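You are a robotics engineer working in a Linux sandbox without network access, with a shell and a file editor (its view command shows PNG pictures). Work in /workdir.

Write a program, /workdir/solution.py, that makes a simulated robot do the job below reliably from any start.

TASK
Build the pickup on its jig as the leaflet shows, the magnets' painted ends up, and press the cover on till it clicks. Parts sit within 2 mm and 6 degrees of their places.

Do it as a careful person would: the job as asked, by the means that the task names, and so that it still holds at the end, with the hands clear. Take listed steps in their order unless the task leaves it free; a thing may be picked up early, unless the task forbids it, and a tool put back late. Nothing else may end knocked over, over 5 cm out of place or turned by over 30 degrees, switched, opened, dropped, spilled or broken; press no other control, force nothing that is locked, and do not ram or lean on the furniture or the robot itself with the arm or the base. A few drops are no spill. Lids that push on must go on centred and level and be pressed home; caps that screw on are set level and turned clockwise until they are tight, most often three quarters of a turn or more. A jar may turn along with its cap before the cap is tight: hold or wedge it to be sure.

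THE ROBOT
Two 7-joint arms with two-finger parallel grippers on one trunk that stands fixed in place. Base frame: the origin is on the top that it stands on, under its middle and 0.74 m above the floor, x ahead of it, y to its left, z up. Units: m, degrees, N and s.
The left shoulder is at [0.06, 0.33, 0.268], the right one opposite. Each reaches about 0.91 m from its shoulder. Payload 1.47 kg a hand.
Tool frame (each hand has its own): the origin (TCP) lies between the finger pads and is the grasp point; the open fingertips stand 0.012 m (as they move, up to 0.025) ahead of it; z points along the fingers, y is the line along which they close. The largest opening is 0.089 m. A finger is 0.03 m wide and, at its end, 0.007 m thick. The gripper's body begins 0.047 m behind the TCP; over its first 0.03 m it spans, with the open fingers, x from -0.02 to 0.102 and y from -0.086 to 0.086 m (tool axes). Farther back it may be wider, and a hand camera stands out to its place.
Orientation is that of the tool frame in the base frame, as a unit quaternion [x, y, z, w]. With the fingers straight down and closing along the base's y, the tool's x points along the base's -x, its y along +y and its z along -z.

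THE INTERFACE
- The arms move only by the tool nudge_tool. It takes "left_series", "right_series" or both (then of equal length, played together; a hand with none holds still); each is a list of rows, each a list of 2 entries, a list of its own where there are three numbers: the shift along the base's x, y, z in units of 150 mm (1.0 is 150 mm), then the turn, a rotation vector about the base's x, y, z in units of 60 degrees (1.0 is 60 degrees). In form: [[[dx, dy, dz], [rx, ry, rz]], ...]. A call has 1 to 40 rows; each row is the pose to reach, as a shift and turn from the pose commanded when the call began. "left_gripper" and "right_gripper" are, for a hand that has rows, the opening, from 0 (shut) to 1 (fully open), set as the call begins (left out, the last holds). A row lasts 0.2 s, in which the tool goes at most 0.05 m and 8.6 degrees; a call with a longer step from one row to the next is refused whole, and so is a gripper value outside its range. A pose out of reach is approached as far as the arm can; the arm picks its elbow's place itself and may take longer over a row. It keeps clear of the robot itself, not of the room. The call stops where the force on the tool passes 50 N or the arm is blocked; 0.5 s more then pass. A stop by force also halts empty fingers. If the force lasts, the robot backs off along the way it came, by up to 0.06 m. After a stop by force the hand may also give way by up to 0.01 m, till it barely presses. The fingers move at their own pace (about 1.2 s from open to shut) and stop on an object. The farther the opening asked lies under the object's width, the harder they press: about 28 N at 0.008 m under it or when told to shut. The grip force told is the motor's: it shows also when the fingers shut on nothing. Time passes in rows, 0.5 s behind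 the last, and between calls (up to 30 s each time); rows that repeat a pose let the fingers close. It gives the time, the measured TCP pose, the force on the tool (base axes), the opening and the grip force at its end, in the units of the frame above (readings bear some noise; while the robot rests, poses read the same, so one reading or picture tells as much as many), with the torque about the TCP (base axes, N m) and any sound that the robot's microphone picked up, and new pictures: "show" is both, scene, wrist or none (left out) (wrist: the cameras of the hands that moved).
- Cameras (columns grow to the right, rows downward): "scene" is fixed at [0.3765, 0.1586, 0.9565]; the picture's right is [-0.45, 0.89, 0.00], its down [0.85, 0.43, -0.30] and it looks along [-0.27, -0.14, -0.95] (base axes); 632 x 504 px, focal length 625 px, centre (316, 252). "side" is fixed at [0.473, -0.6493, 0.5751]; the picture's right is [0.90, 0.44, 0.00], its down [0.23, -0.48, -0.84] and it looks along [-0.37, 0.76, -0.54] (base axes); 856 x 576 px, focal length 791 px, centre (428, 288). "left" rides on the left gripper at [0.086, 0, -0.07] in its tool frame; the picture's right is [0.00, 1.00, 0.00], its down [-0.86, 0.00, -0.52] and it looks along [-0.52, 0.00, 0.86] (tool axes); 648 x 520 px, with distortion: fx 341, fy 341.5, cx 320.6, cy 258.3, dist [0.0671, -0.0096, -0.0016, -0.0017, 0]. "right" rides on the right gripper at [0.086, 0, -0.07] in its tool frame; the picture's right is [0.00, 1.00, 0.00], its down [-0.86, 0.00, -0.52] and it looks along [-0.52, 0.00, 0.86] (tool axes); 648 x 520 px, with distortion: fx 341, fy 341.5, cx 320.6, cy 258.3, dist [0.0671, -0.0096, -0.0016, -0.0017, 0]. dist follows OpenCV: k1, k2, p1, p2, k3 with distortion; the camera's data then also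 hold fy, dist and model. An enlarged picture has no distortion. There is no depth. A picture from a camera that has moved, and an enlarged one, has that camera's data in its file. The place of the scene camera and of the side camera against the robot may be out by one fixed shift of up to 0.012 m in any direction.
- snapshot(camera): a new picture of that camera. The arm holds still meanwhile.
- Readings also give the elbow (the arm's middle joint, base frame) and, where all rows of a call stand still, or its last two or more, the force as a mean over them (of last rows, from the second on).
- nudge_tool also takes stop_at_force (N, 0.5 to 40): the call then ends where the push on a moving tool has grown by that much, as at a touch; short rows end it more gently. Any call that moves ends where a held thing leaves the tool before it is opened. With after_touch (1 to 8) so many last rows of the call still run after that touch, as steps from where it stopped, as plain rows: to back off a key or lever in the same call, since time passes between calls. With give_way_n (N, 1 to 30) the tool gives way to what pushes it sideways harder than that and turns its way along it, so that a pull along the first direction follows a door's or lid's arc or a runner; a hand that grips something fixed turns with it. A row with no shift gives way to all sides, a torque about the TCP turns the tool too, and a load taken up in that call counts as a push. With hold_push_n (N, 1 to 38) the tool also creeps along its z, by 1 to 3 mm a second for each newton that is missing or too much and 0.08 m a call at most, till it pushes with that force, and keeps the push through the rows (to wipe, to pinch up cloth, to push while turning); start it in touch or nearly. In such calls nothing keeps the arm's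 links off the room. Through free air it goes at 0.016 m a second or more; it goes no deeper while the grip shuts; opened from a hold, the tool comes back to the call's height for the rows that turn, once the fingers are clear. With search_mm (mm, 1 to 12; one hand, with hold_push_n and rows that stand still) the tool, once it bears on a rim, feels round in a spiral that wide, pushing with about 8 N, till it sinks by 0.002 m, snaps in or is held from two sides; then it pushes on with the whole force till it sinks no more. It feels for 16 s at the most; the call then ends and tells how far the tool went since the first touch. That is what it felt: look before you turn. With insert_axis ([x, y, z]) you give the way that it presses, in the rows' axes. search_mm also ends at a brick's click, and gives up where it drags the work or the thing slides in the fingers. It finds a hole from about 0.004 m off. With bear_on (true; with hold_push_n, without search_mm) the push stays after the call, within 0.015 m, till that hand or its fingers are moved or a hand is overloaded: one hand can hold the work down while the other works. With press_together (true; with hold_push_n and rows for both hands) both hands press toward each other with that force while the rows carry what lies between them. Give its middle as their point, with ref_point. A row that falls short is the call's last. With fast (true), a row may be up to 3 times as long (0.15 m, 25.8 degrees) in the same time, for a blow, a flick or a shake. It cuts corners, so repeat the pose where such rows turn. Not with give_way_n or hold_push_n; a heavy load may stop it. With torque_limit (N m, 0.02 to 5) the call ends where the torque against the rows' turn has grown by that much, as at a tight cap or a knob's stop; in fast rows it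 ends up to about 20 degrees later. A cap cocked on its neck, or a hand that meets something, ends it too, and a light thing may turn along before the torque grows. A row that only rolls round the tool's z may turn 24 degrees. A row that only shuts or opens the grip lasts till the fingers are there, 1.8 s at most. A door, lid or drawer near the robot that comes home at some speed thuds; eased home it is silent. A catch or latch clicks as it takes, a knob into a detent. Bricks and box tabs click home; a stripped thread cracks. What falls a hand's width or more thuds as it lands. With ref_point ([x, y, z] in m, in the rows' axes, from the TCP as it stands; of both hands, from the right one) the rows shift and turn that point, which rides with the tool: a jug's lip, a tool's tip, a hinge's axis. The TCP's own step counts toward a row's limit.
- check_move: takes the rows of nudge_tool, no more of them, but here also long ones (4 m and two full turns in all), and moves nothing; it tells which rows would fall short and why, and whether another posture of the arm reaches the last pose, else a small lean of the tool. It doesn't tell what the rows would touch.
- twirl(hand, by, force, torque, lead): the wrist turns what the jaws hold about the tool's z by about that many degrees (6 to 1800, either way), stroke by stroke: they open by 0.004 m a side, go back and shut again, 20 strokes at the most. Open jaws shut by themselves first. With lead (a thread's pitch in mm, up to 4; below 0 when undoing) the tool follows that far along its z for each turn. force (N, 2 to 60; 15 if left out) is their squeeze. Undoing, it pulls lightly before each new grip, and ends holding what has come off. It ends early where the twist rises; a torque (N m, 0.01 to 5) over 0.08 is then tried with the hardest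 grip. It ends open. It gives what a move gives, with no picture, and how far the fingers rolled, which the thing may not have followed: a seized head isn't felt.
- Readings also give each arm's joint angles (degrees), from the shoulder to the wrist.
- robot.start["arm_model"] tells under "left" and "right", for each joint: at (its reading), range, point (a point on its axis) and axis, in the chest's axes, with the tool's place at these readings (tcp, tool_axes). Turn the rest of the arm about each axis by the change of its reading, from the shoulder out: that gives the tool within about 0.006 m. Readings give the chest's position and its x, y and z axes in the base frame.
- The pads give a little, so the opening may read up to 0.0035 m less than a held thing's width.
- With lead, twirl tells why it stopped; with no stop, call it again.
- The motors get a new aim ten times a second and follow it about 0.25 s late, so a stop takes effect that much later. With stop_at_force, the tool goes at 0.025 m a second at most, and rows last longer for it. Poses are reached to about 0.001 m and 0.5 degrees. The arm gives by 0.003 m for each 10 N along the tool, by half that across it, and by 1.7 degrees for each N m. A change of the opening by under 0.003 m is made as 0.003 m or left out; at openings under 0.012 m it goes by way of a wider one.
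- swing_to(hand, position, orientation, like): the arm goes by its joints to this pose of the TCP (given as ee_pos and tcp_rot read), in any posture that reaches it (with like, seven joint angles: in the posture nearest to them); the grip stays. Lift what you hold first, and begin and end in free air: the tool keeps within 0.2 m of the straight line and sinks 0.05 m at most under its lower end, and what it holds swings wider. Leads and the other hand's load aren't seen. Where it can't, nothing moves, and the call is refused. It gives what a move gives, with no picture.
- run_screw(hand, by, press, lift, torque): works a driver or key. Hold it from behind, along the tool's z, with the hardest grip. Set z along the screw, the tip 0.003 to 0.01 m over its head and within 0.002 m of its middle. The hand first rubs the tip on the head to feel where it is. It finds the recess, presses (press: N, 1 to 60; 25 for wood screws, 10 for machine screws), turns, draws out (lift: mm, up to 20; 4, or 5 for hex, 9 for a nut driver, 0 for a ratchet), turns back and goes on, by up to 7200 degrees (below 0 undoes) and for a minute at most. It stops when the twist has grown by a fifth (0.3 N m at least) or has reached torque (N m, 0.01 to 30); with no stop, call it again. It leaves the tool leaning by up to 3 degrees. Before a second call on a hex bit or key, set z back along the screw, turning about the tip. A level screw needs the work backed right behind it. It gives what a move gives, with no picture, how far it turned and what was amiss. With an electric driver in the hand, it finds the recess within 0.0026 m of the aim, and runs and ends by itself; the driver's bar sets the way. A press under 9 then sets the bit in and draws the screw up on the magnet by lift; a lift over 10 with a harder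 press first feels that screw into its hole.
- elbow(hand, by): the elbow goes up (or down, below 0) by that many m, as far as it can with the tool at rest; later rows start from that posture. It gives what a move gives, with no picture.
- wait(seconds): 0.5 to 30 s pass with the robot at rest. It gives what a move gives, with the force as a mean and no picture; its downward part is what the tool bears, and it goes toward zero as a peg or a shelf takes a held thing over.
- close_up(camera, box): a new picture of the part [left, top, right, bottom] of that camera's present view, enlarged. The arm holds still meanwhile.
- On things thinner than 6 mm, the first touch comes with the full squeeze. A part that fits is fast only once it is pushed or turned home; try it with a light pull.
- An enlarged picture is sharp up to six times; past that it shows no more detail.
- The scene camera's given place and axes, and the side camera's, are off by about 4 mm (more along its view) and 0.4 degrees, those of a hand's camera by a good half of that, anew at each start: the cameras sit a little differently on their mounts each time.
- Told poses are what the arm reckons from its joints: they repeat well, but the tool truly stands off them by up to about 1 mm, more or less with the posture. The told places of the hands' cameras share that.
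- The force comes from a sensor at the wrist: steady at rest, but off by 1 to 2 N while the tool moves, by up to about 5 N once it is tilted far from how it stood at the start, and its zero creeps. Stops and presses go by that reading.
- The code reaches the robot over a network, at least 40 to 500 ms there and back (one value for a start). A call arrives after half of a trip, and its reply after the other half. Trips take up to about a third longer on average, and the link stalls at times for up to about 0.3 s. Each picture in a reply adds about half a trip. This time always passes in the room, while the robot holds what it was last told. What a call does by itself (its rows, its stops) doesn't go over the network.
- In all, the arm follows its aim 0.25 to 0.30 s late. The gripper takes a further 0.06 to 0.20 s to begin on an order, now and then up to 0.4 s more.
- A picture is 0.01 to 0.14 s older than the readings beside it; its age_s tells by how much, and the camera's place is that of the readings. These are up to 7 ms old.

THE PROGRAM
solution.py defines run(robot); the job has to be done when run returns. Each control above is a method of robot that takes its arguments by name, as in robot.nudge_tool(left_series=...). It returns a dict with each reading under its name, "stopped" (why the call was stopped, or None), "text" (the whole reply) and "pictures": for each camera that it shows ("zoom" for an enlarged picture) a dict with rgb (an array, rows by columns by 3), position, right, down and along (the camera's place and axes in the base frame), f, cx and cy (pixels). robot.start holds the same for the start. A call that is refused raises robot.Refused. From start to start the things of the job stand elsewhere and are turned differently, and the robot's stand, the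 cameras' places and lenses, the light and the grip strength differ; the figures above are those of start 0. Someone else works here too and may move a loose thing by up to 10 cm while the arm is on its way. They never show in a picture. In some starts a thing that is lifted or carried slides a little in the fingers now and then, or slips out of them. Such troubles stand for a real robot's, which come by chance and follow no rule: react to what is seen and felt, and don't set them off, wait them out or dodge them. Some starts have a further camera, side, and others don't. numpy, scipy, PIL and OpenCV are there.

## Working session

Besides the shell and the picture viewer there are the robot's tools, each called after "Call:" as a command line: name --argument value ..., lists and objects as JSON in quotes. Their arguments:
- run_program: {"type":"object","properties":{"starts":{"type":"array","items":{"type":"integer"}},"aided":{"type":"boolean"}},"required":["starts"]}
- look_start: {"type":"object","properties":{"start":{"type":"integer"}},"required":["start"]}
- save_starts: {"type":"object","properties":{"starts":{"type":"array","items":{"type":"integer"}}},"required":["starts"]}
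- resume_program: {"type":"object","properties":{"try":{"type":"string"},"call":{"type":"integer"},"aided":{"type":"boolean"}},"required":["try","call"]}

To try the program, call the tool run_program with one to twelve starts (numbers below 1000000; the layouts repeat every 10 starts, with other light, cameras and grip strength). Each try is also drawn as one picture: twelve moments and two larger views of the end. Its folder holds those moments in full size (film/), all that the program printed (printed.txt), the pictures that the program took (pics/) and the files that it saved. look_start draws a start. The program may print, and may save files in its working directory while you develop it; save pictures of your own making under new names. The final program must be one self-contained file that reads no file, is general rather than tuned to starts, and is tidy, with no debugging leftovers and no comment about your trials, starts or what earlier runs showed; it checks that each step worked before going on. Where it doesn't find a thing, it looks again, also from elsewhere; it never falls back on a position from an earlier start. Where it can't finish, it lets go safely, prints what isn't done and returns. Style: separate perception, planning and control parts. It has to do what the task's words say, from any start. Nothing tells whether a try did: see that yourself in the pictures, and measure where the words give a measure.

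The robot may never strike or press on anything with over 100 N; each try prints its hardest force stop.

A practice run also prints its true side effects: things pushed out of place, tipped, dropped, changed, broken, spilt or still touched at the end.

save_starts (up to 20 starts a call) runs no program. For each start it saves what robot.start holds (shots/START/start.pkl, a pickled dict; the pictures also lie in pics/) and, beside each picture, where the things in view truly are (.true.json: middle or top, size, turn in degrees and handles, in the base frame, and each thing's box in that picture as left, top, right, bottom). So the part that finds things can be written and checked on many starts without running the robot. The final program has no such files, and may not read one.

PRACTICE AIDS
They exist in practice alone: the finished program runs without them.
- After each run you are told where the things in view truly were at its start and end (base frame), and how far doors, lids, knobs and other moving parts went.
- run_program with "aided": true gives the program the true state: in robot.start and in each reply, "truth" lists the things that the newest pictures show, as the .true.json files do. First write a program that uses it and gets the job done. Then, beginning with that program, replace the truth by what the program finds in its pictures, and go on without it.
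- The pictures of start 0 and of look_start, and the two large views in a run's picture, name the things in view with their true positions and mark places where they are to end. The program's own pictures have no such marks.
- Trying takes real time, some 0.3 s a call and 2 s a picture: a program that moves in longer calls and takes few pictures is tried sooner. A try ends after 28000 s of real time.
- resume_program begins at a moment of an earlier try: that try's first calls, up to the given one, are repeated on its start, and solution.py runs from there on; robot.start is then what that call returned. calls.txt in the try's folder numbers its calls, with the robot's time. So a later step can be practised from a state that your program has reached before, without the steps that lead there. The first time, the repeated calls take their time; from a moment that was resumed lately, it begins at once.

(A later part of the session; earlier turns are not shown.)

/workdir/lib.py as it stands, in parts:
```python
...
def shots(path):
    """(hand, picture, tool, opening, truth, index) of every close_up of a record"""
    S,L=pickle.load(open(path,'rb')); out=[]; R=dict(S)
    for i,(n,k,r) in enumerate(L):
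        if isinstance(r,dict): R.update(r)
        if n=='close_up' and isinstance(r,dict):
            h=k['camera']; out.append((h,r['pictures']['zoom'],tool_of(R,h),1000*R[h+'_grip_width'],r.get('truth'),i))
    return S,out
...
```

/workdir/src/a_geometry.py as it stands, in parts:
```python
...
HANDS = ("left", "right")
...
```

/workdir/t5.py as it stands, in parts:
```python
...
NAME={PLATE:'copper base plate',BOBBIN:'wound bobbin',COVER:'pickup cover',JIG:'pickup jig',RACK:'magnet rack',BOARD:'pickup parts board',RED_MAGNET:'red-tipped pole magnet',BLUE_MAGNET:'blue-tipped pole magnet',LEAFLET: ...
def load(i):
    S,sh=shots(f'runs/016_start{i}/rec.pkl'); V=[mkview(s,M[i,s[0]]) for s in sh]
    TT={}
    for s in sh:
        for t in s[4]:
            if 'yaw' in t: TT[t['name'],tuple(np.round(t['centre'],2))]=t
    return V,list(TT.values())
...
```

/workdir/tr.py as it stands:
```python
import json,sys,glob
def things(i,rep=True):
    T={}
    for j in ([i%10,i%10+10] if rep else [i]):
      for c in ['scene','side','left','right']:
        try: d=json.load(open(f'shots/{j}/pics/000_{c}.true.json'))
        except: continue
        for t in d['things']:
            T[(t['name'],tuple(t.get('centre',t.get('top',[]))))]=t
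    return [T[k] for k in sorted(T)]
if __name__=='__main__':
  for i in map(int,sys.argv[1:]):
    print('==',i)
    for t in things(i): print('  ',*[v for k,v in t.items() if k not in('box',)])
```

```bash
cd /workdir && cat src/d_arm.py src/e_plan.py
```

```text
# ======================================================================================
# Planning: the robot's shape and reach
# ======================================================================================

def beads(start, end, radius, spacing=28.0):
    """Spheres (x, y, z, radius) strung from one point to another."""
    count = int(np.ceil(np.linalg.norm(np.subtract(end, start)) / spacing)) + 1
    return np.c_[np.linspace(start, end, count), np.full(count, float(radius))]


def hand_spheres(opening):
    """The gripper without its fingertips, with the camera, in the tool frame."""
    w = opening / 2
    parts = [beads((0, 0, -150), (0, 0, -120), 40), beads((40, 0, -112), (88, 0, -82), 11, 15),
             beads((99, -4, -78), (99, 4, -78), 21), beads((-42, -13, -107), (-42, 13, -107), 17),
             beads((-42, -13, -92), (-42, 13, -92), 17)]
    for s in (-1, 1):
        parts += [beads((0, 20 * s, -110), (0, 26 * s, -72), 31),
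                  beads((0, 48 * s, -66), (0, (w + 24) * s, tip_reach(opening) - 58), 17, 18),
                  beads((0, (w + 9) * s, tip_reach(opening) - 42), (0, (w + 4) * s, tip_reach(opening) - 28), 12, 14)]
    return np.vstack(parts)


LOAD_SPHERE = np.array([0.0, 0, 10, 45])


class Arm:
    """Kinematics of one arm. Postures are arrays of seven joint angles, singly or in stacks."""

    UPPER = np.array([52.5, 0.0, 293.0])
    FORE = np.array([-77.5, 0.0, 342.5])
    WRIST_TO_TCP = np.array([-76.0, 0.0, 246.8])
    FLIP = np.diag([-1.0, -1.0, 1.0])
    LINKS = ((0, (0, 0, -240), (0, 0, -20), 46), (1, (0, -5, 0), (0, 30, 0), 51),
             (2, (0, 62, 0), (0, 62, 107), 47), (2, (0, 40, 122), (0, 0, 132), 46), (2, (0, 0, 160), (0, 0, 200), 45),
             (3, (15, 0, 230), (52, 0, 293), 46), (4, (0, -55, 0), (-62, -50, 89), 43),
             (4, (-77, -25, 115), (-77, 0, 190), 42), (5, (0, 20, -125), (0, 55, -75), 40),
             (5, (0, 55, -50), (0, 55, 0), 38), (6, (0, 0, 0), (-76, 0, 0), 42), (6, (-76, 0, 25), (-76, 0, 80), 41))

    def __init__(self, start, hand):
        model = start["arm_model"][hand]
        chest = np.array(start["chest axes"]).T
        self.shoulder = 1000 * (chest @ model["point"][0] + start["chest position"])
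        self.side = float(np.sign(model["axis"][0][2]))
        self.signs = np.array([self.side, 1.0] * 3 + [self.side])
        self.limits = np.array(model["range"])
        strings = [(link, beads(a, b, r) * [1, self.side, 1, 1]) for link, a, b, r in self.LINKS]
        self.link_of = np.concatenate([np.full(len(s), link) for link, s in strings])
        self.link_spheres = np.vstack([s for _, s in strings])

    def frames(self, postures):
        """Rotations and origins of the foot, the six links and the tool."""
        q = np.atleast_2d(postures) * self.signs
        R = [np.tile(np.eye(3), (len(q), 1, 1))]
        for i, axis in enumerate("zyzyzyz"):
            R.append(R[-1] @ spin(axis, q[:, i]))
        R[7] = R[7] @ self.FLIP
        shoulder = np.tile(self.shoulder, (len(q), 1))
        elbow = shoulder + R[3] @ self.UPPER
        wrist = elbow + R[4] @ self.FORE
        origins = [shoulder] * 4 + [elbow, wrist, wrist, wrist + R[6] @ self.WRIST_TO_TCP]
        return np.stack(R, 1), np.stack(origins, 1)

    def tool(self, posture):
        R, origins = self.frames(posture)
        return rigid(origins[0, 7], R[0, 7])

    def spheres(self, postures, opening, loaded=False):
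        """Centres, radii and link numbers of the spheres that enclose the arm, the hand and, if asked, its load."""
        hand = np.vstack([hand_spheres(opening)] + [LOAD_SPHERE] * loaded)
        local = np.vstack([self.link_spheres, hand])
        link = np.r_[self.link_of, np.full(len(hand), 7)]
        R, origins = self.frames(postures)
        return origins[:, link] + np.einsum("nsij,sj->nsi", R[:, link], local[:, :3]), local[:, 3], link

    def margin(self, postures):
        """How far the nearest joint is from the end of its range."""
        return np.minimum(postures - self.limits[:, 0], self.limits[:, 1] - postures).min(-1)

    def postures(self, T, step=4.0):
        """All postures within range that reach a tool pose, for evenly spaced angles of the last joint."""
        q7 = np.arange(self.limits[6, 0] + 1, self.limits[6, 1], step)
        R6 = T[:3, :3] @ self.FLIP @ spin("z", -q7)
        reach = T[:3, 3] - R6 @ self.WRIST_TO_TCP - self.shoulder
        a, b = np.linalg.norm(self.UPPER), np.linalg.norm(self.FORE)
        cosine = ((reach ** 2).sum(1) - a * a - b * b) / (2 * a * b)
        q4 = angle_between(self.UPPER, self.FORE) + np.degrees(np.arccos(np.clip(cosine, -1, 1)))
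        in_forearm = spin("y", -q4) @ self.UPPER + self.FORE
        pitch_axis = R6[:, :, 1]
        across = reach - (reach * pitch_axis).sum(1, keepdims=True) * pitch_axis
        share = in_forearm[:, 2] / np.maximum(np.linalg.norm(across, axis=1), 1e-9)
        ok = (np.abs(cosine) < 1) & (np.abs(share) < 1)
        found = []
        for wrist_way, shoulder_way in itertools.product((1, -1), repeat=2):
            rest = wrist_way * np.sqrt(np.maximum(1 - share ** 2, 0))
            z = share[:, None] * unit(across) + rest[:, None] * np.cross(pitch_axis, unit(across))
            x = unit((reach - in_forearm[:, 2:] * z) * np.sign(in_forearm[:, :1]))
            R4 = np.stack([x, np.cross(z, x), z], 2)
            S, W, s = R4 @ spin("y", -q4), R4.transpose(0, 2, 1) @ R6, shoulder_way
            angles = np.degrees([np.arctan2(s * S[:, 1, 2], s * S[:, 0, 2]), s * np.arccos(np.clip(S[:, 2, 2], -1, 1)),
                                 np.arctan2(s * S[:, 2, 1], -s * S[:, 2, 0]), np.radians(q4),
                                 np.arctan2(-W[:, 0, 1], W[:, 1, 1]), np.arctan2(-W[:, 2, 0], W[:, 2, 2]),
                                 np.radians(q7)])
            found.append(angles.T[ok] * self.signs)
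        found = np.vstack(found)
        return found[self.margin(found) > 0]

    def follow(self, posture, T):
        """The posture that the arm drifts into on a straight move to a tool pose, or None if it cannot."""
        q = np.array(posture, float)
        for _ in range(60):
            R, origins = (a[0] for a in self.frames(q))
            error = gap(rigid(origins[7], R[7]), T)
            size = max(np.linalg.norm(error[:3]) / 15, np.linalg.norm(error[3:]) / 6)
            if size < 0.01:
                return q
            axes = np.array([R[i + 1][:, 1 if i % 2 else 2] for i in range(7)]) * self.signs[:, None]
            J = np.vstack([np.radians(np.cross(axes, origins[7] - origins[1:])).T, axes.T])
            q = q + J.T @ np.linalg.solve(J @ J.T + 1e-3 * np.eye(6), error / max(size, 1))
            if self.margin(q) < 0:
                return None
        return None


# ======================================================================================
# Planning: which hand takes a thing, how, in which posture and by which way
# ======================================================================================

TRUNK = [Solid(circle(46), 0, 92), Solid(rectangle(186, 50, x=-22), 92, 112),
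         Solid(circle(20), 0, 700, rigid((-15, 0, 110), spin("y", -14)))]
# What the cameras don't look at stays out of bounds: the room beyond the bench, and the neighbours' places.
OUT_OF_BOUNDS = [Solid(rectangle(400, 3000, x=x), 0, 2000) for x in (-460, 810)]
OUT_OF_BOUNDS += [Solid(rectangle(3000, 800, y=y), 0, 300) for y in (-1060, 1060)]
OUT_OF_BOUNDS += [Solid(rectangle(3000, 400, y=y), 0, 2000) for y in (-1080, 1080)]
PARKED = np.array([-45.0, -10, 0, 55, 0, 110, 0])
CARRY_FLOOR = 56.0  # no part of a travelling hand or its load comes lower


def other_hand(hand):
    return HANDS[1 - HANDS.index(hand)]


def finger_points(width, opening):
    """Points that fill the room that the fingertips take up as they close from an opening to a width."""
    across = np.linspace(width / 2, opening / 2 + 7, 4)
    blades = list(itertools.product(np.linspace(-15, 15, 11), across, (0, -6, -12, -19, -26)))
    bosses = list(itertools.product((-8, -3, 3, 8), [opening / 2 + 13], (-8, -14, -20, -26)))
    points = np.array(blades + bosses) + [0, 0, tip_reach(width)]
    return np.vstack([points, points * [1, -1, 1]])


def shortfall(value, wanted):
    return np.maximum(wanted - value, 0)


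def between(start, goal, step):
    """Postures on the straight way from one to another."""
    return np.linspace(start, goal, int(np.abs(goal - start).max() / step) + 2)


@dataclass(eq=False)
class Option:
    """A pose in which a hand could do a piece of work."""
    hand: str
    tool: np.ndarray
    cost: float
    grasp: Grasp = None
    posture: np.ndarray = None


def viewpoints(centre, distance, yaws, mounts):
    """Options for looking at a point past the fingers, the more nearly from above the better."""
    options = []
    for hand, yaw, lean in itertools.product(HANDS, yaws, (-16, -34, 2, -48)):
        R = fingers_down(yaw, lean)
        eye = centre - distance * R @ spin("y", -16) @ UP
        options.append(Option(hand, rigid(eye - R @ mounts[hand][:3, 3], R), 1.5 * abs(lean + 16)))
    return options


def hovering(tool, opening):
    """The pose above a tool pose at which the hand is free to travel."""
    spheres = np.vstack([hand_spheres(opening), LOAD_SPHERE])
    return raised(tool, max(CARRY_FLOOR + 10 - (carried(tool, spheres[:, :3])[:, 2] - spheres[:, 3]).min(), 0))


class Planner:
    """Ranks poses and postures by their distance from the robot itself, its limits and the room, and finds ways."""

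    def __init__(self, start):
        self.arms = {hand: Arm(start, hand) for hand in HANDS}
        self.chance = np.random.default_rng(0)

    def hand_cost(self, tool, width, opening, room):
        """The cost of a tool pose's nearness to things; infinite if the hand would touch one."""
        tips, spheres = carried(tool, finger_points(width, opening)), hand_spheres(opening)
        centres, radii = carried(tool, spheres[:, :3]), spheres[:, 3]
        near = [solid for solid in room + TRUNK if solid.distance(tool[:3, 3]) < 200]
        finger_room = min([solid.distance(tips).min() for solid in near if solid.distance(tool[:3, 3]) < 70], default=99)
        hand_room = min([(solid.distance(centres) - radii).min() for solid in near] + [(centres[:, 2] - radii).min()])
        if tips[:, 2].min() < 0.2 or finger_room < 0.2 or hand_room < 0:
            return np.inf
        return 1.5 * shortfall(finger_room, 5) ** 2 + 2 * shortfall(hand_room, 15)

    def robot_room(self, hand, centres, radii, link, idle):
        """How near each of a stack of arms comes to itself, to the other arm in the posture idle, and to the trunk."""
        i, j = np.nonzero((link[:, None] - link >= 3) & (link[:, None] >= 5))
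        own = (np.linalg.norm(centres[:, i] - centres[:, j], axis=2) - radii[i] - radii[j]).min(1)
        outer = link >= 3
        idle_centres, idle_radii, _ = self.arms[other_hand(hand)].spheres(idle, 40.0)
        apart = cdist(centres[:, outer].reshape(-1, 3), idle_centres[0]) - idle_radii
        other = (apart.min(1).reshape(len(centres), -1) - radii[outer]).min(1)
        trunk = np.min([(solid.distance(centres[:, outer]) - radii[outer]).min(1) for solid in TRUNK], 0)
        return np.column_stack([own, other, trunk])

    def posture_costs(self, hand, postures, opening, room):
        arm = self.arms[hand]
        centres, radii, link = arm.spheres(postures, opening)
        robot = self.robot_room(hand, centres, radii, link, PARKED).min(1)
        links = (link >= 2) & (link < 7)
        clear = np.min([(solid.distance(centres[:, links]) - radii[links]).min(1) for solid in room if solid.high > 60]
                       + [(centres[:, links, 2] - radii[links]).min(1) - 30], 0)
        margin, elbow, wrist = arm.margin(postures), postures[:, 3], np.abs(postures[:, 5])
        costs = (0.06 * shortfall(robot, 50) ** 2 + 0.03 * shortfall(clear, 50) ** 2 + 0.1 * shortfall(margin, 25) ** 2
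                 + 0.05 * shortfall(elbow, 65) ** 2 + 0.05 * shortfall(wrist, 25) ** 2
                 + 0.04 * np.abs(postures[:, [2, 4]]).sum(1))
        return np.where((robot > 3) & (clear > 5) & (margin > 3) & (elbow > 32), costs, np.inf)

    def ranked(self, options, now, width, opening, room):
        """Yields the options that the robot can take up, each with a posture, cheapest first.

        now: the present posture of each arm; a long way from there counts against an option.
        """
        order = itertools.count()
        queue = [(option.cost, next(order), False, option) for option in options if np.isfinite(option.cost)]
        heapq.heapify(queue)
        while queue:
            cost, _, is_clear, option = heapq.heappop(queue)
            if option.posture is not None:
                yield option
            elif not is_clear:
                cost += self.hand_cost(option.tool, width, opening, room)
                if np.isfinite(cost):
                    heapq.heappush(queue, (cost, next(order), True, option))
            else:
                for extra, posture in self.best_postures(option, now[option.hand], opening, room):
                    heapq.heappush(queue, (cost + extra, next(order), True, replace(option, cost=cost + extra, posture=posture)))

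    def best_postures(self, option, now, opening, room):
        """Yields (cost, posture) for a few unlike postures that reach an option's pose."""
        postures = self.arms[option.hand].postures(option.tool, 6.0)
        if len(postures):
            way = np.abs(postures - now)
            costs = self.posture_costs(option.hand, postures, opening, room) + 0.015 * way.sum(1) + 12 * (way.max(1) > 35)
            for _ in range(3):
                best = costs.argmin()
                if np.isfinite(costs[best]):
                    yield costs[best], postures[best]
                costs[np.abs(postures - postures[best]).max(1) < 40] = np.inf

    def leeway(self, hand, postures, opening, room, idle):
        """For each posture: the room to the robot's own parts, to each tall thing, and to the floor of travel."""
        centres, radii, link = self.arms[hand].spheres(postures, opening, loaded=True)
        moving = link >= 2
        return np.column_stack([self.robot_room(hand, centres, radii, link, idle),
                                *[(solid.distance(centres[:, moving]) - radii[moving]).min(1) for solid in room if solid.high > 60],
                                (centres[:, moving, 2] - radii[moving]).min(1) - CARRY_FLOOR])

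    def route(self, hand, start, goal, opening, room, idle, berth=25.0):
        """Postures that lead from one to another by straight joint moves with a wide berth, or None."""
        ends = self.leeway(hand, np.array([start, goal]), opening, room, idle).min(0)
        wanted = np.minimum(ends - 2, np.r_[np.full(len(ends) - 1, berth), 0])

        def clear_share(a, b):
            clear = (self.leeway(hand, between(a, b, 2.5), opening, room, idle) >= wanted).all(1)
            return 1.0 if clear.all() else max(clear.argmin() - 1, 0) / len(clear)

        path = [start, goal] if clear_share(start, goal) == 1 else self.explore(hand, start, goal, clear_share)
        if path is None:
            return None
        route = [start]
        while len(path) > 1:
            farthest = next(k for k in range(len(path) - 1, 0, -1) if k == 1 or clear_share(path[0], path[k]) == 1)
            route.append(path[farthest])
            path = path[farthest:]
        return [leg for a, b in zip(route, route[1:]) for leg in self.legs(hand, a, b)]

    def explore(self, hand, start, goal, clear_share):
        """Grows a tree of clear moves from either end until the two meet."""
        limits = self.arms[hand].limits + [8, -8]
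        trees = [[[start]], [[goal]]]

        def grow(tree, towards):
            branch = min(tree, key=lambda path: np.abs(path[-1] - towards)[:6].sum())
            share = clear_share(branch[-1], towards)
            tree.append(branch + [branch[-1] + share * (towards - branch[-1])])
            return tree[-1], share == 1

        for turn in range(300):
            centre = start + self.chance.random() * (goal - start)
            sample = np.clip(centre + self.chance.normal(0, 20 + turn / 4, 7), *limits.T)
            ours, _ = grow(trees[turn % 2], sample)
            theirs, met = grow(trees[1 - turn % 2], ours[-1])
            if met:
                return (ours + theirs[-2::-1])[::-1 if turn % 2 else 1]
        return None

    def legs(self, hand, start, goal):
        """A joint move cut into pieces, in each of which the tool keeps near a straight line."""
        for count in range(1, 9):
            postures = np.linspace(start, goal, 2 * count + 1)
            points = self.arms[hand].frames(postures)[1][:, 7]
            bulge = np.linalg.norm(points[1::2] - (points[:-1:2] + points[2::2]) / 2, axis=1)
            if bulge.max() < 60 and np.abs(goal - start)[:6].max() < 90 * count:
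                break
        return list(postures[2::2])
```

```bash
cd /workdir && cat src/f_control.py dev_tail.py lib.py t5.py; ls; ls src
```

```text
# ======================================================================================
# Control: the arms and their cameras
# ======================================================================================

class Hands:
    """The two arms, driven by poses. Keeps the latest readings and the poses last commanded."""

    FULL_OPENING = 88.9

    def __init__(self, robot):
        self.robot, self.readings = robot, dict(robot.start)
        self.aims = {hand: self.tool(hand) for hand in HANDS}

    def call(self, control, **arguments):
        reply = getattr(self.robot, control)(**arguments)
        self.readings.update(reply)
        return reply

    def tool(self, hand):
        R = Rotation.from_quat(self.readings[hand + "_tcp_rot"]).as_matrix()
        return rigid(1000 * np.array(self.readings[hand + "_ee_pos"]), R)

    def posture(self, hand):
        return np.array(self.readings[hand + "_joint angles"], float)

    def opening(self, hand):
        return 1000 * self.readings[hand + "_grip_width"]

    def force(self, hand):
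        return np.array(self.readings[hand + "_force"], float)

    def series(self, hand, pose, step):
        """The rows of a straight move."""
        way = gap(self.aims[hand], pose)
        count = int(np.ceil(max(np.linalg.norm(way[:3]) / step, np.linalg.norm(way[3:]) / 6, 1)))
        shares = np.linspace(0, 1, min(count, 40) + 1)[1:]
        return [[list(share * way[:3] / 150), list(share * way[3:] / 60)] for share in shares]

    def reaches(self, hand, pose):
        reply = self.robot.check_move(**{hand + "_series": self.series(hand, pose, 25)})
        return "fall short" not in reply["text"]

    def move(self, hand, pose, opening=None, step=25.0, **feel):
        """Moves straight to a pose; feel holds nudge_tool's arguments for touching and pushing."""
        arguments = {hand + "_series": self.series(hand, pose, step)}
        if opening is not None:
            arguments[hand + "_gripper"] = min(opening / self.FULL_OPENING, 1.0)
        reply = self.call("nudge_tool", **arguments, **feel)
        strayed = np.linalg.norm(gap(pose, self.tool(hand))[:3]) > 2 and np.linalg.norm(self.force(hand)) < 3
        self.aims[hand] = self.tool(hand) if reply["stopped"] or strayed or "hold_push_n" in feel else pose
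        return reply

    def set_opening(self, hand, opening):
        return self.move(hand, self.aims[hand], opening)

    def swing(self, hand, pose, posture):
        """Goes by the joints to a pose; tells whether the robot found a way."""
        try:
            reply = self.call("swing_to", hand=hand, position=list(pose[:3, 3] / 1000), like=list(map(float, posture)),
                              orientation=list(Rotation.from_matrix(pose[:3, :3]).as_quat()))
        except self.robot.Refused:
            return False
        self.aims[hand] = self.tool(hand) if reply["stopped"] else pose
        return not reply["stopped"]


class Eyes:
    """The cameras on the hands."""

    def __init__(self, hands):
        self.hands = hands
        self.lenses = hands.robot.start["pictures"]
        self.mounts = {hand: inverse(hands.tool(hand)) @ camera_pose(self.lenses[hand]) for hand in HANDS}
        self.trued = set()

    def box(self, hand, points):
        """The part of a hand camera's picture that frames some points."""
        lens = self.lenses[hand]
        size = np.array(lens["rgb"].shape[1::-1])
        p = carried(inverse(self.hands.tool(hand) @ self.mounts[hand]), points)
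        pixels = np.clip([lens["cx"], lens["cy"]] + lens["f"] * p[:, :2] / np.maximum(p[:, 2:], 1), 0, size)
        half = size / 2 * max((np.ptp(pixels, axis=0) / size).max(), 1 / 6)
        middle = np.clip((pixels.min(0) + pixels.max(0)) / 2, half, size - half)
        return [int(round(v)) for v in np.r_[middle - half, middle + half]]

    def view(self, hand, points):
        """An enlarged view of some points."""
        picture = self.hands.call("close_up", camera=hand, box=self.box(hand, points))["pictures"]["zoom"]
        tool = self.hands.tool(hand)
        fingers = Thing(finger_shape(self.hands.opening(hand)), tool)
        return View(picture, tool @ self.mounts[hand], fingers.solids + TRUNK)


import pickle as _pickle, time as _time, traceback as _tb
np.set_printoptions(precision=2, suppress=True, linewidth=200)
class _Rec:
    def __init__(s, robot):
        s.r, s.start, s.Refused, s.log, s.t0 = robot, robot.start, robot.Refused, [], _time.time()
    def __getattr__(s, name):
        def f(**kw):
            try: r = getattr(s.r, name)(**kw)
            except s.r.Refused as e:
                s.log.append((name, kw, 'Refused: ' + str(e))); print('   REFUSED', name, str(e)[:100]); raise
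            s.log.append((name, kw, r)); return r
        return f
_run = run
def run(robot):
    rec = _Rec(robot)
    try: _run(rec)
    except Exception: print(_tb.format_exc())
    print('real', round(_time.time() - rec.t0), 'cpu', round(_time.process_time()), 'calls', len(rec.log))
    _pickle.dump((robot.start, rec.log), open('rec.pkl', 'wb'))
import pickle,glob,sys,time
for _f in sorted(glob.glob('/workdir/src/*.py')):
    exec(compile(open(_f).read(),_f,'exec'))
np.set_printoptions(precision=2,suppress=True,linewidth=170)
def rgb(view): return np.clip(np.exp(view.image)-12,0,255).astype('u1')[...,::-1].copy()
def draw(view,things,im=None,col=(0,255,0)):
    im=rgb(view) if im is None else im
    for t in things:
        e=facing_edges(moved_edges(t.shape.edges,t.pose),view.eye,t.solids); e=e[view.shows(e[:,0])]
        for x in view.project(e[:,0]): cv2.circle(im,(int(x[0]*16),int(x[1]*16)),14,col,-1,cv2.LINE_AA,4)
    return im
def sheet(ims,cols=3,scale=0.8,out='/workdir/pics/a.png'):
    ims=[cv2.resize(i,None,fx=scale,fy=scale,interpolation=cv2.INTER_AREA) for i in ims]
    h=max(i.shape[0] for i in ims); w=max(i.shape[1] for i in ims); ims=[np.pad(i,((0,h-i.shape[0]),(0,w-i.shape[1]),(0,0))) for i in ims]
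    while len(ims)%cols: ims.append(ims[0]*0)
    cv2.imwrite(out,np.vstack([np.hstack(ims[i:i+cols]) for i in range(0,len(ims),cols)]))
CAM=rigid((85.5,0,-70.2),Rotation.from_matrix([[0,-0.8563,-0.5165],[1,0,0],[0,-0.5165,0.8563]]).as_matrix())
class Replay:
    """Feeds recorded replies to the program's classes, in order."""
    class Refused(Exception): pass
    def __init__(s,path): s.start,s.log=pickle.load(open(path,'rb')); s.i=0
def tool_of(r,h): return rigid(1000*np.array(r[h+'_ee_pos']),Rotation.from_quat(r[h+'_tcp_rot']).as_matrix())
def shots(path):
    """(hand, picture, tool, opening, truth, index) of every close_up of a record"""
    S,L=pickle.load(open(path,'rb')); out=[]; R=dict(S)
    for i,(n,k,r) in enumerate(L):
        if isinstance(r,dict): R.update(r)
        if n=='close_up' and isinstance(r,dict):
            h=k['camera']; out.append((h,r['pictures']['zoom'],tool_of(R,h),1000*R[h+'_grip_width'],r.get('truth'),i))
    return S,out
def mount0(S,h): return inverse(tool_of(S,h))@camera_pose(S['pictures'][h])
def mkview(shot,mount):
    h,p,T,w=shot[:4]; return View(p,T@mount,Thing(finger_shape(w),T).solids+TRUNK)
exec(open('/workdir/lib.py').read())
from tr import things
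M=pickle.load(open('mounts.pkl','rb'))
NAME={PLATE:'copper base plate',BOBBIN:'wound bobbin',COVER:'pickup cover',JIG:'pickup jig',RACK:'magnet rack',BOARD:'pickup parts board',RED_MAGNET:'red-tipped pole magnet',BLUE_MAGNET:'blue-tipped pole magnet',LEAFLET:'pickup leaflet'}
def load(i):
    S,sh=shots(f'runs/016_start{i}/rec.pkl'); V=[mkview(s,M[i,s[0]]) for s in sh]
    TT={}
    for s in sh:
        for t in s[4]:
            if 'yaw' in t: TT[t['name'],tuple(np.round(t['centre'],2))]=t
    return V,list(TT.values())
def err(t,TT):
    c=t.middle if t.shape not in (PLATE,BOBBIN) else t.middle-4*t.pose[:3,1]
    if t.shape is LEAFLET: c=carried(t.pose,(0,96,133))
    cand=[x for x in TT if x['name']==NAME[t.shape]]
    if not cand: return f'{c.round()} no truth'
    x=min(cand,key=lambda x:np.linalg.norm(np.array(x['centre'])*1e3-c)); per=360/len(t.shape.turns)
    return f"{(c-np.array(x['centre'])*1e3).round(1)} yaw {(heading(t.pose[:3,0])-x['yaw']+per/2)%per-per/2:.1f} tilt {t.tilt:.0f}/{x['tilt']}"
if __name__=='__main__':
  for i in range(10):
    V,TT=load(i); print('==',i)
    for shape in (JIG,RACK,BOARD,PLATE,BOBBIN,COVER):
        t0=time.time(); f=find_fixture if shape in (JIG,RACK,BOARD) else find_part
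        ts=[f(shape,g) for g in (V[1:3],V[3:5])]
        print(f'{shape.name:10s}',' | '.join(f'{t.support:.2f} '+(err(t,TT) if t.support>0.3 else '') for t in ts),round(time.time()-t0,1))
dev2.py
dev3.py
dev_tail.py
devlib.py
dims.py
exp1.py
exp10.py
exp2.py
exp3.py
exp4.py
exp5.py
exp6.py
exp7.py
exp8.py
exp9.py
fit0.py
fit1.py
fit2.py
kin.py
lib.py
mont.py
mounts.pkl
ov.py
pics
plantest.py
pt2.py
pt3.py
q1.pkl
q2.pkl
reach.py
runs
shots
solution.py
src
start0
t1.py
t2.py
t3.py
t4.py
t5.py
t6.py
t7.py
t8.py
tr.py
a_geometry.py
b_models.py
c_see.py
c_see2.py
d_arm.py
e_plan.py
f_control.py
```

```bash
cd /workdir && cat exp10.py plantest.py t6.py; sed -n 1,200p exp9.py | head -120; cat tr.py
```

```text
def viewpoints(centre, distance, yaws, mount):
    options = []
    for yaw, lean in itertools.product(yaws, (-16, -34, 2, -48)):
        R = fingers_down(yaw, lean)
        eye = np.array(centre, float) - distance * R @ spin("y", -16) @ UP
        options += [(1.5 * abs(lean + 16), hand, rigid(eye - R @ mount[:3, 3], R), UP, None) for hand in HANDS]
    return options

def run(robot):
    H = Hands(robot); E = Eyes(H); P = Planner(robot.start)
    def park(h):
        print('park', h, H.swing(h, P.arms[h].tool(PARKED), PARKED), H.readings['t'], H.posture(h))
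    def station(h, c, d=480):
        opts = [o for o in viewpoints(c, d, (0, 180), E.mounts[h]) if o[1] == h]
        for s, _ in itertools.islice(P.stances(opts, {k: H.posture(k) for k in HANDS}, 40, 40, []), 5):
            ok = H.swing(h, s.tool, s.posture)
            print('station', h, c, ok, round(s.cost), s.posture.round(), 'yaw', round(heading(s.tool[:3, 0])), H.readings['t'])
            if ok: return True
    def cal(h):
        H.set_opening(h, 40)
        E.view(h, carried(H.tool(h), np.array([[18, -42, 28], [18, 42, 28], [-16, -42, -12], [-16, 42, -12]])))
    def tiles(h, c):
        for dy in (-165, 165):
            E.view(h, np.c_[rectangle(370, 380, c[0], c[1] + dy), np.zeros(4)])
    truth = robot.start['truth']; truth = truth['things'] if isinstance(truth, dict) else truth
    park('left')
    station('right', (180, -170, 0)); cal('right'); tiles('right', (180, -170))
    station('right', (180, 120, 0)); tiles('right', (180, 120))
    park('right')
    truth = [t for n, k, r in robot.log if isinstance(r, dict) and 'truth' in r for t in (r['truth']['things'] if isinstance(r['truth'], dict) else r['truth'])]
    j = [t for t in truth if 'jig' in t['name']][0]
    J = flat(j['centre'][0] * 1e3, j['centre'][1] * 1e3, 0, j['yaw'])
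    c = carried(J, (0, 220, 0))
    station('left', c); cal('left')
    E.view('left', np.c_[rectangle(260, 600, c[0], c[1]), np.zeros(4)])
exec(open('/workdir/lib.py').read())
from tr import things
S=pickle.load(open('shots/4/start.pkl','rb')); P=Planner(S)
SH={'copper base plate':PLATE,'wound bobbin':BOBBIN,'pickup cover':COVER,'pickup jig':JIG,'magnet rack':RACK,'pickup parts board':BOARD,'red-tipped pole magnet':RED_MAGNET,'blue-tipped pole magnet':BLUE_MAGNET,'pickup leaflet':LEAFLET}
def world(i):
    W=[]; TT=[t for s in shots(f'runs/016_start{i}/rec.pkl')[1] for t in s[4]]
    ry=[t['yaw'] for t in TT if t['name']=='magnet rack'][0]
    for t in TT:
        if t['name'] not in SH: continue
        s=SH[t['name']]; c=np.array(t['centre'])*1e3; T=flat(c[0],c[1],max(0,t['foot_top_z'][0]*1e3),ry if s in MAGNETS else t['yaw'])
        if s is COVER: T[2,3]=c[2]-7
        if s in(PLATE,BOBBIN): T=T@rigid((0,4,0))
        if s is LEAFLET: T=T@rigid((0,-96,0))
        if s in MAGNETS and t['tilt']>45: T[2,3]=-10
        if not any(w.shape is s and np.linalg.norm(w.pose[:3,3]-T[:3,3])<3 for w in W): W.append(Thing(s,T))
    return W
if __name__=='__main__':
 WS=[world(i) for i in range(10)]
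 for pk in eval(sys.argv[1]):
  PARKED=np.array(pk,float); c,r,l=P.arms['right'].spheres(PARKED,40); print('PARK',PARKED,P.arms['right'].tool(PARKED)[:3,3],(c[0]-r[:,None]).min(0),(c[0]+r[:,None]).max(0))
  now={h:np.array([60,0,0,140,0,50,0]) for h in HANDS}; tot=[]
  for i,W in enumerate(WS):
    for t in W:
        if not t.shape.grasps or t.pose[2,3]<0: continue
        room=solids_of(w for w in W if w is not t)+OUT_OF_BOUNDS; t0=time.time()
        opts=[Option(h,t.pose@flat(0,0,0,a)@g.tool,g.cost,g) for g in t.shape.grasps for a in t.shape.turns for h in HANDS]
        s=next(P.ranked(opts,now,t.shape.width,t.shape.width+(7 if t.shape in MAGNETS else 10),room),None)
        if s is None: print(i,t.shape.name,t.pose[:3,3],'NONE'); continue
        tot.append(s.cost)
        if s.cost>50: print(i,t.shape.name,t.pose[:3,3],s.hand,round(s.cost),'g',round(s.grasp.cost),'lean',round(angle_between(s.tool[:3,2],-UP)),'yaw',round(heading(s.tool[:3,0])),s.posture.round(),round(time.time()-t0,1))
  print('mean',np.mean(tot))
exec(open('t5.py').read().split("if __name__")[0])
for i in map(int,sys.argv[1:]):
    V,TT=load(i); print('==',i); F={}
    for shape in (JIG,RACK,BOARD,PLATE,BOBBIN,COVER):
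        t0=time.time(); f=find_fixture if shape in (JIG,RACK,BOARD) else find_part
        ts=[f(shape,v) for v in V[1:5]]; b=best_of(ts); F[shape]=b
        print(f'{shape.name:10s}',' '.join(f'{t.merit:.2f}'+('*' if np.linalg.norm(t.middle-b.middle)<8 else ' ') for t in ts),err(b,TT),round(time.time()-t0,1))
    t0=time.time(); y=heading(F[JIG].pose[:3,0]); b=find_fixture(LEAFLET,V[6],y+np.arange(-30,31,1.5)); print('leaflet',round(b.support,2),round(b.sight,2),err(b,TT),round(time.time()-t0,1))
    for k,v in enumerate(V[1:5]):
      fx=[refit(F[s],v) if v.frames(F[s].middle) else F[s] for s in FIXTURES]
      for shape in MAGNETS:
        for spot in cap_spots(shape,v):
            t0=time.time(); m=find_magnet(shape,spot,[v],fx); print('  ',k,shape.name,spot.round(),m and f'{m.support:.2f} {m.sight:.2f} '+err(m,TT),round(time.time()-t0,1))
def tail(r): print('   >>',[l for l in r['text'].split('\n') if not l.startswith(('left','right','chest','t:'))])
def run(robot):
    d=D3(robot); h='right'
    d.up(h,40)
    d.go('left',rigid((250,520,400),fingers_down(45)),[0,-20,0,140,0,70,0])
    G=rigid((284.28,125.74,5+tip_reach(20)),fingers_down(60.69))
    goto(d,h,G,80); d.grip(h,32); d.move(h,raised(G,25)); d.zoom(h,(284,126,10),130,'cpre'); d.move(h,G,step=10); d.grip(h,0); d.zoom(h,(284,126,10),130,'cheld'); d.up(h,80)
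    G=rigid((167.05,29.9,36+tip_reach(20)),fingers_down(90))
    d.move(h,raised(G,45)); d.move(h,raised(G,23)); d.zoom(h,(167,30,55),130,'cover')
    tail(d.move(h,raised(G,-2),step=2,stop_at_force=3)); d.truth('cover'); d.zoom(h,(167,30,45),130,'cdown')
    for f in (6,10,15,20,28):
        tail(d.move(h,raised(d.cmd[h],-8),step=1,stop_at_force=f)); d.truth('cover')
    d.grip(h,30); d.up(h,25); d.truth('cover'); d.zoom(h,(167,30,45),130,'cplaced')
    d.save()
import json,sys,glob
def things(i,rep=True):
    T={}
    for j in ([i%10,i%10+10] if rep else [i]):
      for c in ['scene','side','left','right']:
        try: d=json.load(open(f'shots/{j}/pics/000_{c}.true.json'))
        except: continue
        for t in d['things']:
            T[(t['name'],tuple(t.get('centre',t.get('top',[]))))]=t
    return [T[k] for k in sorted(T)]
if __name__=='__main__':
  for i in map(int,sys.argv[1:]):
    print('==',i)
    for t in things(i): print('  ',*[v for k,v in t.items() if k not in('box',)])
```

View /workdir/start0/pics/000_side.png

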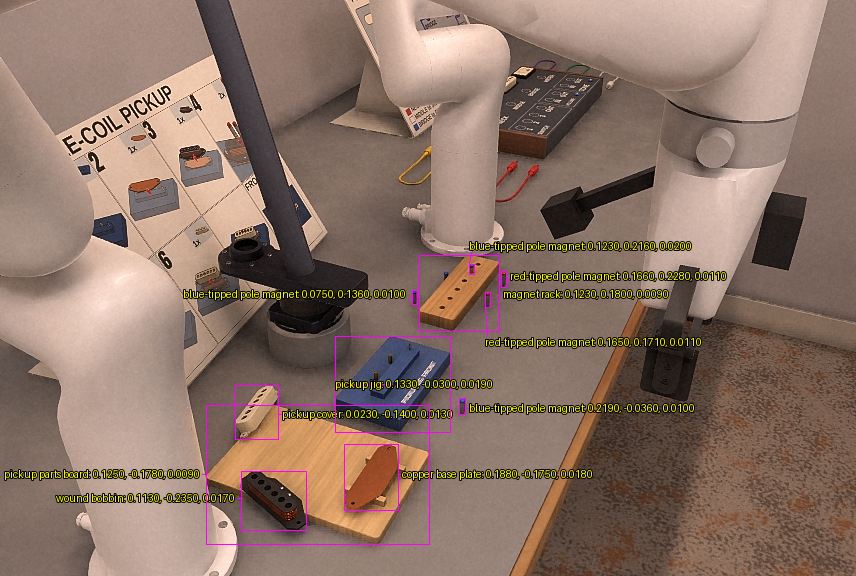

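```bash
cd /workdir && cat > t9.py <<'E'
exec(open('t5.py').read().split("if __name__")[0])
for i in range(10):
    S,sh=shots(f'runs/016_start{i}/rec.pkl'); TT={}
    for s in sh:
        for t in s[4]:
            if 'yaw' in t: TT[t['name'],tuple(np.round(t['centre'],2))]=t
    out=[]
    for (n,_),t in sorted(TT.items()):
        k={v:s.name for s,v in NAME.items()}.get(n)
        if k: out.append(f"{k[:4]}({t['centre'][0]*1e3:.0f},{t['centre'][1]*1e3:.0f},{t['centre'][2]*1e3:.0f} y{t['yaw']:.0f}"+(f" t{t['tilt']:.0f}" if t['tilt']>2 else '')+')')
    print(i,' '.join(out)); print('   start',[ (np.array(S[h+'_ee_pos'])*1e3).round() for h in HANDS], [np.array(S[h+'_joint angles']).round() for h in HANDS])
E
python3 t9.py; python3 - <<'E'
import pickle
S,L=pickle.load(open('/workdir/runs/016_start3/rec.pkl','rb'))
print(S.keys())
for n,k,r in L[:3]:
    print(n, r['text'] if isinstance(r,dict) else r)
print(S['truth'][:3] if isinstance(S['truth'],list) else S['truth'])
E
```

```text
0 blue(75,136,10 y-132) blue(93,198,10 y-110) blue(123,216,20 y-90) blue(219,-36,10 y3) base(188,-175,18 y92) rack(123,180,9 y90) cove(23,-140,13 y-77 t25) jig(133,-30,19 y90) leaf(-196,26,133 y97) boar(125,-178,9 y92) red (165,171,11 y44) red (166,228,11 y-4) bobb(113,-235,17 y162)
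   start [array([418., 199., 303.]), array([ 435., -157.,  246.])] [array([  38.,  -20.,  -16.,  124.,   -5.,   76., -155.]), array([  83.,  -20.,  -53.,  125.,  -17.,   68., -141.])]
1 blue(103,-237,10 y-164) blue(134,-431,10 y-4) blue(208,-401,10 y106) blue(215,-369,10 y-91) base(116,20,18 y-88) rack(177,-380,9 y-90) cove(240,25,16 y-88) jig(167,-170,19 y-90) leaf(477,-176,133 y-76) boar(179,22,9 y-88) red (144,-406,11 y37) red (177,-344,21 y90) bobb(180,22,17 y-88)
   start [array([388., -48., 334.]), array([  68., -730.,  262.])] [array([  45.,    4.,    4.,   94.,   -0.,   81., -131.]), array([-85., -14.,  -3., 126.,  -1.,  68.,  92.])]
2 blue(109,-151,10 y13) blue(140,-169,10 y1) blue(177,-168,20 y90) blue(212,-156,10 y-39) base(124,197,18 y-90) rack(177,-180,9 y-90) cove(299,155,13 y-163 t9) jig(167,30,19 y-90) leaf(501,-13,133 y-95) boar(187,197,9 y-90) red (136,-121,11 y-144) red (206,-209,11 y-61) bobb(213,226,17 y74)
   start [array([426., 180., 289.]), array([ 404., -228.,  271.])] [array([  39.,  -17.,  -15.,  123.,   -4.,   73., -154.]), array([  77.,  -38.,  -48.,  131.,  -28.,   78., -138.])]
3 blue(118,-195,10 y172) blue(177,-316,20 y90) blue(177,-268,20 y90) blue(227,-328,10 y171) base(114,120,18 y-90) rack(177,-280,9 y-90) cove(286,97,11 y84 t30) jig(167,-70,19 y-90) leaf(502,-35,133 y-84) boar(177,120,9 y-90) red (177,-340,21 y90) red (209,-232,11 y-23) bobb(171,171,17 y96)
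   start [array([388., -54., 293.]), array([ 197., -707.,  303.])] [array([  44.,    5.,    6.,  100.,   -0.,   75., -130.]), array([-69., -15.,  -1., 120.,  -0.,  75., 110.])]
4 blue(82,63,10 y96) blue(177,-192,20 y90) blue(212,-185,10 y80) blue(220,-225,10 y-120) base(108,179,18 y-92) rack(177,-180,9 y-90) cove(284,126,7 y-119) jig(167,30,19 y-90) leaf(483,55,133 y-94) boar(171,177,9 y-92) red (142,-160,11 y-116) red (223,-130,11 y86) bobb(172,177,17 y-92)
   start [array([362., 150., 340.]), array([ 428., -176.,  245.])] [array([  53.,  -26.,  -18.,  122.,   -8.,   83., -141.]), array([  82.,  -25.,  -53.,  128.,  -21.,   69., -140.])]
5 blue(139,-381,10 y173) blue(153,-347,10 y29) blue(184,-318,20 y89) blue(280,-290,10 y-118) base(116,54,18 y-93) rack(184,-330,9 y-91) cove(241,47,16 y-93) jig(167,-120,19 y-90) leaf(462,-66,133 y-83) boar(179,50,9 y-93) red (214,-308,11 y69) red (215,-366,11 y-122) bobb(180,50,17 y-93)
   start [array([462., -19., 297.]), array([ 187., -709.,  348.])] [array([  31.,   11.,   12.,   93.,   -2.,   77., -138.]), array([-70., -15.,  -2., 113.,  -0.,  82., 109.])]
6 blue(136,-214,10 y140) blue(177,-216,20 y90) blue(219,-194,10 y11) blue(236,-279,10 y-100) base(115,200,18 y-100) rack(177,-180,9 y-90) cove(280,139,14 y164 t9) jig(167,30,19 y-90) leaf(504,52,133 y-77) boar(177,189,9 y-100) red (141,-169,3 y-90 t90) red (227,-163,11 y157) bobb(178,189,17 y-100)
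   start [array([382.,  87., 305.]), array([ 396., -241.,  334.])] [array([  48.,  -15.,  -10.,  120.,   -3.,   75., -141.]), array([  76.,  -40.,  -43.,  123.,  -26.,   89., -139.])]
7 blue(173,-285,20 y69) blue(205,-286,10 y-102) blue(218,-263,3 y-175 t90) blue(288,-131,10 y28) base(107,146,18 y-79) rack(186,-252,9 y-111) cove(282,179,13 y-120 t10) jig(167,-20,19 y-90) leaf(499,-31,133 y-76) boar(169,158,9 y-79) red (199,-218,21 y69) red (207,-194,21 y82 t17) bobb(172,192,17 y72)
   start [array([389.,  45., 282.]), array([ 392., -246.,  278.])] [array([  32.,   -8.,    8.,  117.,    1.,   71., -140.]), array([  74.,  -42.,  -46.,  132.,  -29.,   81., -138.])]
8 blue(137,-409,10 y-15) blue(177,-344,20 y-145) blue(225,-327,10 y-35) blue(250,-333,10 y-125) base(106,25,18 y-94) rack(177,-380,9 y-90) cove(303,-74,7 y-62) jig(167,-170,19 y-90) leaf(496,-121,133 y-79) boar(169,21,9 y-94) red (209,-412,11 y27) red (222,-379,11 y29) bobb(170,21,17 y-94)
   start [array([462., -34., 222.]), array([  68., -731.,  344.])] [array([  31.,   14.,   12.,  100.,   -3.,   66., -136.]), array([-86., -15.,  -2., 114.,  -1.,  82.,  92.])]
9 blue(99,-220,10 y129) blue(145,-268,10 y119) blue(141,-247,10 y18) blue(208,-333,10 y-140) base(117,88,18 y-88) rack(177,-280,9 y-90) cove(310,57,12 y31 t7) jig(167,-70,19 y-90) leaf(505,-114,133 y-80) boar(180,90,9 y-88) red (135,-225,11 y116) red (225,-312,11 y-142) bobb(181,90,17 y-88)
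   start [array([496., -10., 309.]), array([ 368., -526.,  349.])] [array([  24.,   16.,   16.,   85.,   -4.,   80., -139.]), array([-59., -24.,  20., 118.,   8.,  84., 139.])]
dict_keys(['stopped', 'text', 't', 'left_ee_pos', 'left_tcp_rot', 'left_force', 'left_ft_torque', 'left_grip_width', 'left_gripper_force', 'left_joint angles', 'left_elbow', 'right_ee_pos', 'right_tcp_rot', 'right_force', 'right_ft_torque', 'right_grip_width', 'right_gripper_force', 'right_joint angles', 'right_elbow', 'chest position', 'chest axes', 'truth', 'pictures', 'arm_model'])
swing_to t: 6.3
left_ee_pos: [-0.1532, 0.7988, 0.7128]
left_tcp_rot: [0.513, 0.654, 0.524, -0.186]
left_force: [-0.8, -0.3, -0.4]
left_ft_torque: [0.02, -0.04, -0.15]
left_grip_width: 0.0887
left_gripper_force: 0.0
left_joint angles: [148.4, 32.9, 119.0, 74.4, 3.4, 60.6, -1.7]
left_elbow: [-0.0808, 0.297, 0.5279]
right_ee_pos: [0.1966, -0.707, 0.3031]
right_tcp_rot: [0.001, 1.0, 0.0, 0.001]
right_force: [-0.1, -0.3, 0.1]
right_ft_torque: [0.05, -0.01, 0.0]
right_grip_width: 0.0887
right_gripper_force: 0.1
right_joint angles: [-69.3, -15.2, -0.7, 120.4, -0.1, 74.8, 110.1]
right_elbow: [0.05, -0.306, 0.565]
chest position: [-0.0001, -0.0, 0.268]
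chest axes: [[1.0, 0.0, 0.0], [0.0, 1.0, 0.0], [0.0, 0.0, 1.0]]
swing_to t: 10.1
left_ee_pos: [-0.1534, 0.7987, 0.7127]
left_tcp_rot: [0.513, 0.654, 0.524, -0.186]
left_force: [-0.5, -0.7, -0.2]
left_ft_torque: [0.02, -0.02, -0.09]
left_grip_width: 0.0887
left_gripper_force: 0.1
left_joint angles: [148.4, 32.9, 119.0, 74.5, 3.5, 60.5, -1.7]
left_elbow: [-0.0808, 0.297, 0.5279]
right_ee_pos: [0.1166, -0.1709, 0.3889]
right_tcp_rot: [0.99, -0.001, 0.142, 0.001]
right_force: [0.1, -0.2, 0.2]
right_ft_torque: [0.03, 0.02, 0.01]
right_grip_width: 0.0887
right_gripper_force: 0.0
right_joint angles: [57.4, -64.3, 14.4, 135.4, -1.8, 101.1, 64.2]
right_elbow: [-0.0809, -0.5272, 0.441]
chest position: [-0.0001, -0.0, 0.268]
chest axes: [[1.0, 0.0, 0.0], [0.0, 1.0, 0.0], [0.0, 0.0, 1.0]]
nudge_tool t: 12.1
left_ee_pos: [-0.1534, 0.7987, 0.7127]
left_tcp_rot: [0.513, 0.654, 0.524, -0.186]
left_force: [-0.7, -0.5, -0.4]
left_mean force: [-0.59, -0.58, -0.21]
left_ft_torque: [0.02, -0.04, -0.13]
left_grip_width: 0.0887
left_gripper_force: 0.1
left_joint angles: [148.4, 32.9, 119.0, 74.5, 3.5, 60.5, -1.7]
left_elbow: [-0.0808, 0.297, 0.5279]
right_ee_pos: [0.117, -0.1707, 0.389]
right_tcp_rot: [0.99, -0.002, 0.141, 0.0]
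right_force: [0.1, -0.2, 0.1]
right_mean force: [0.11, -0.2, 0.17]
right_ft_torque: [0.03, 0.02, 0.01]
right_grip_width: 0.0403
right_gripper_force: 0.1
right_joint angles: [57.3, -64.2, 14.3, 135.4, -1.7, 101.1, 64.2]
right_elbow: [-0.0811, -0.526, 0.4411]
right joints allow a turn about the tool's z of: [200.0, -320.0]
chest position: [-0.0001, -0.0, 0.268]
chest axes: [[1.0, 0.0, 0.0], [0.0, 1.0, 0.0], [0.0, 0.0, 1.0]]
[{'name': 'copper base plate', 'centre': [0.114, 0.12, 0.018], 'size': [0.088, 0.03, 0.002], 'yaw': -90.0, 'tilt': 0, 'foot_top_z': [0.017, 0.019]}, {'name': 'wound bobbin', 'centre': [0.171, 0.171, 0.017], 'size': [0.088, 0.03, 0.015], 'yaw': 96.0, 'tilt': 0, 'foot_top_z': [0.009, 0.024]}, {'name': 'blue-tipped pole magnet', 'centre': [0.118, -0.195, 0.01], 'size': [0.006, 0.006, 0.019], 'yaw': 172.0, 'tilt': 0, 'foot_top_z': [0.0, 0.019]}]
```

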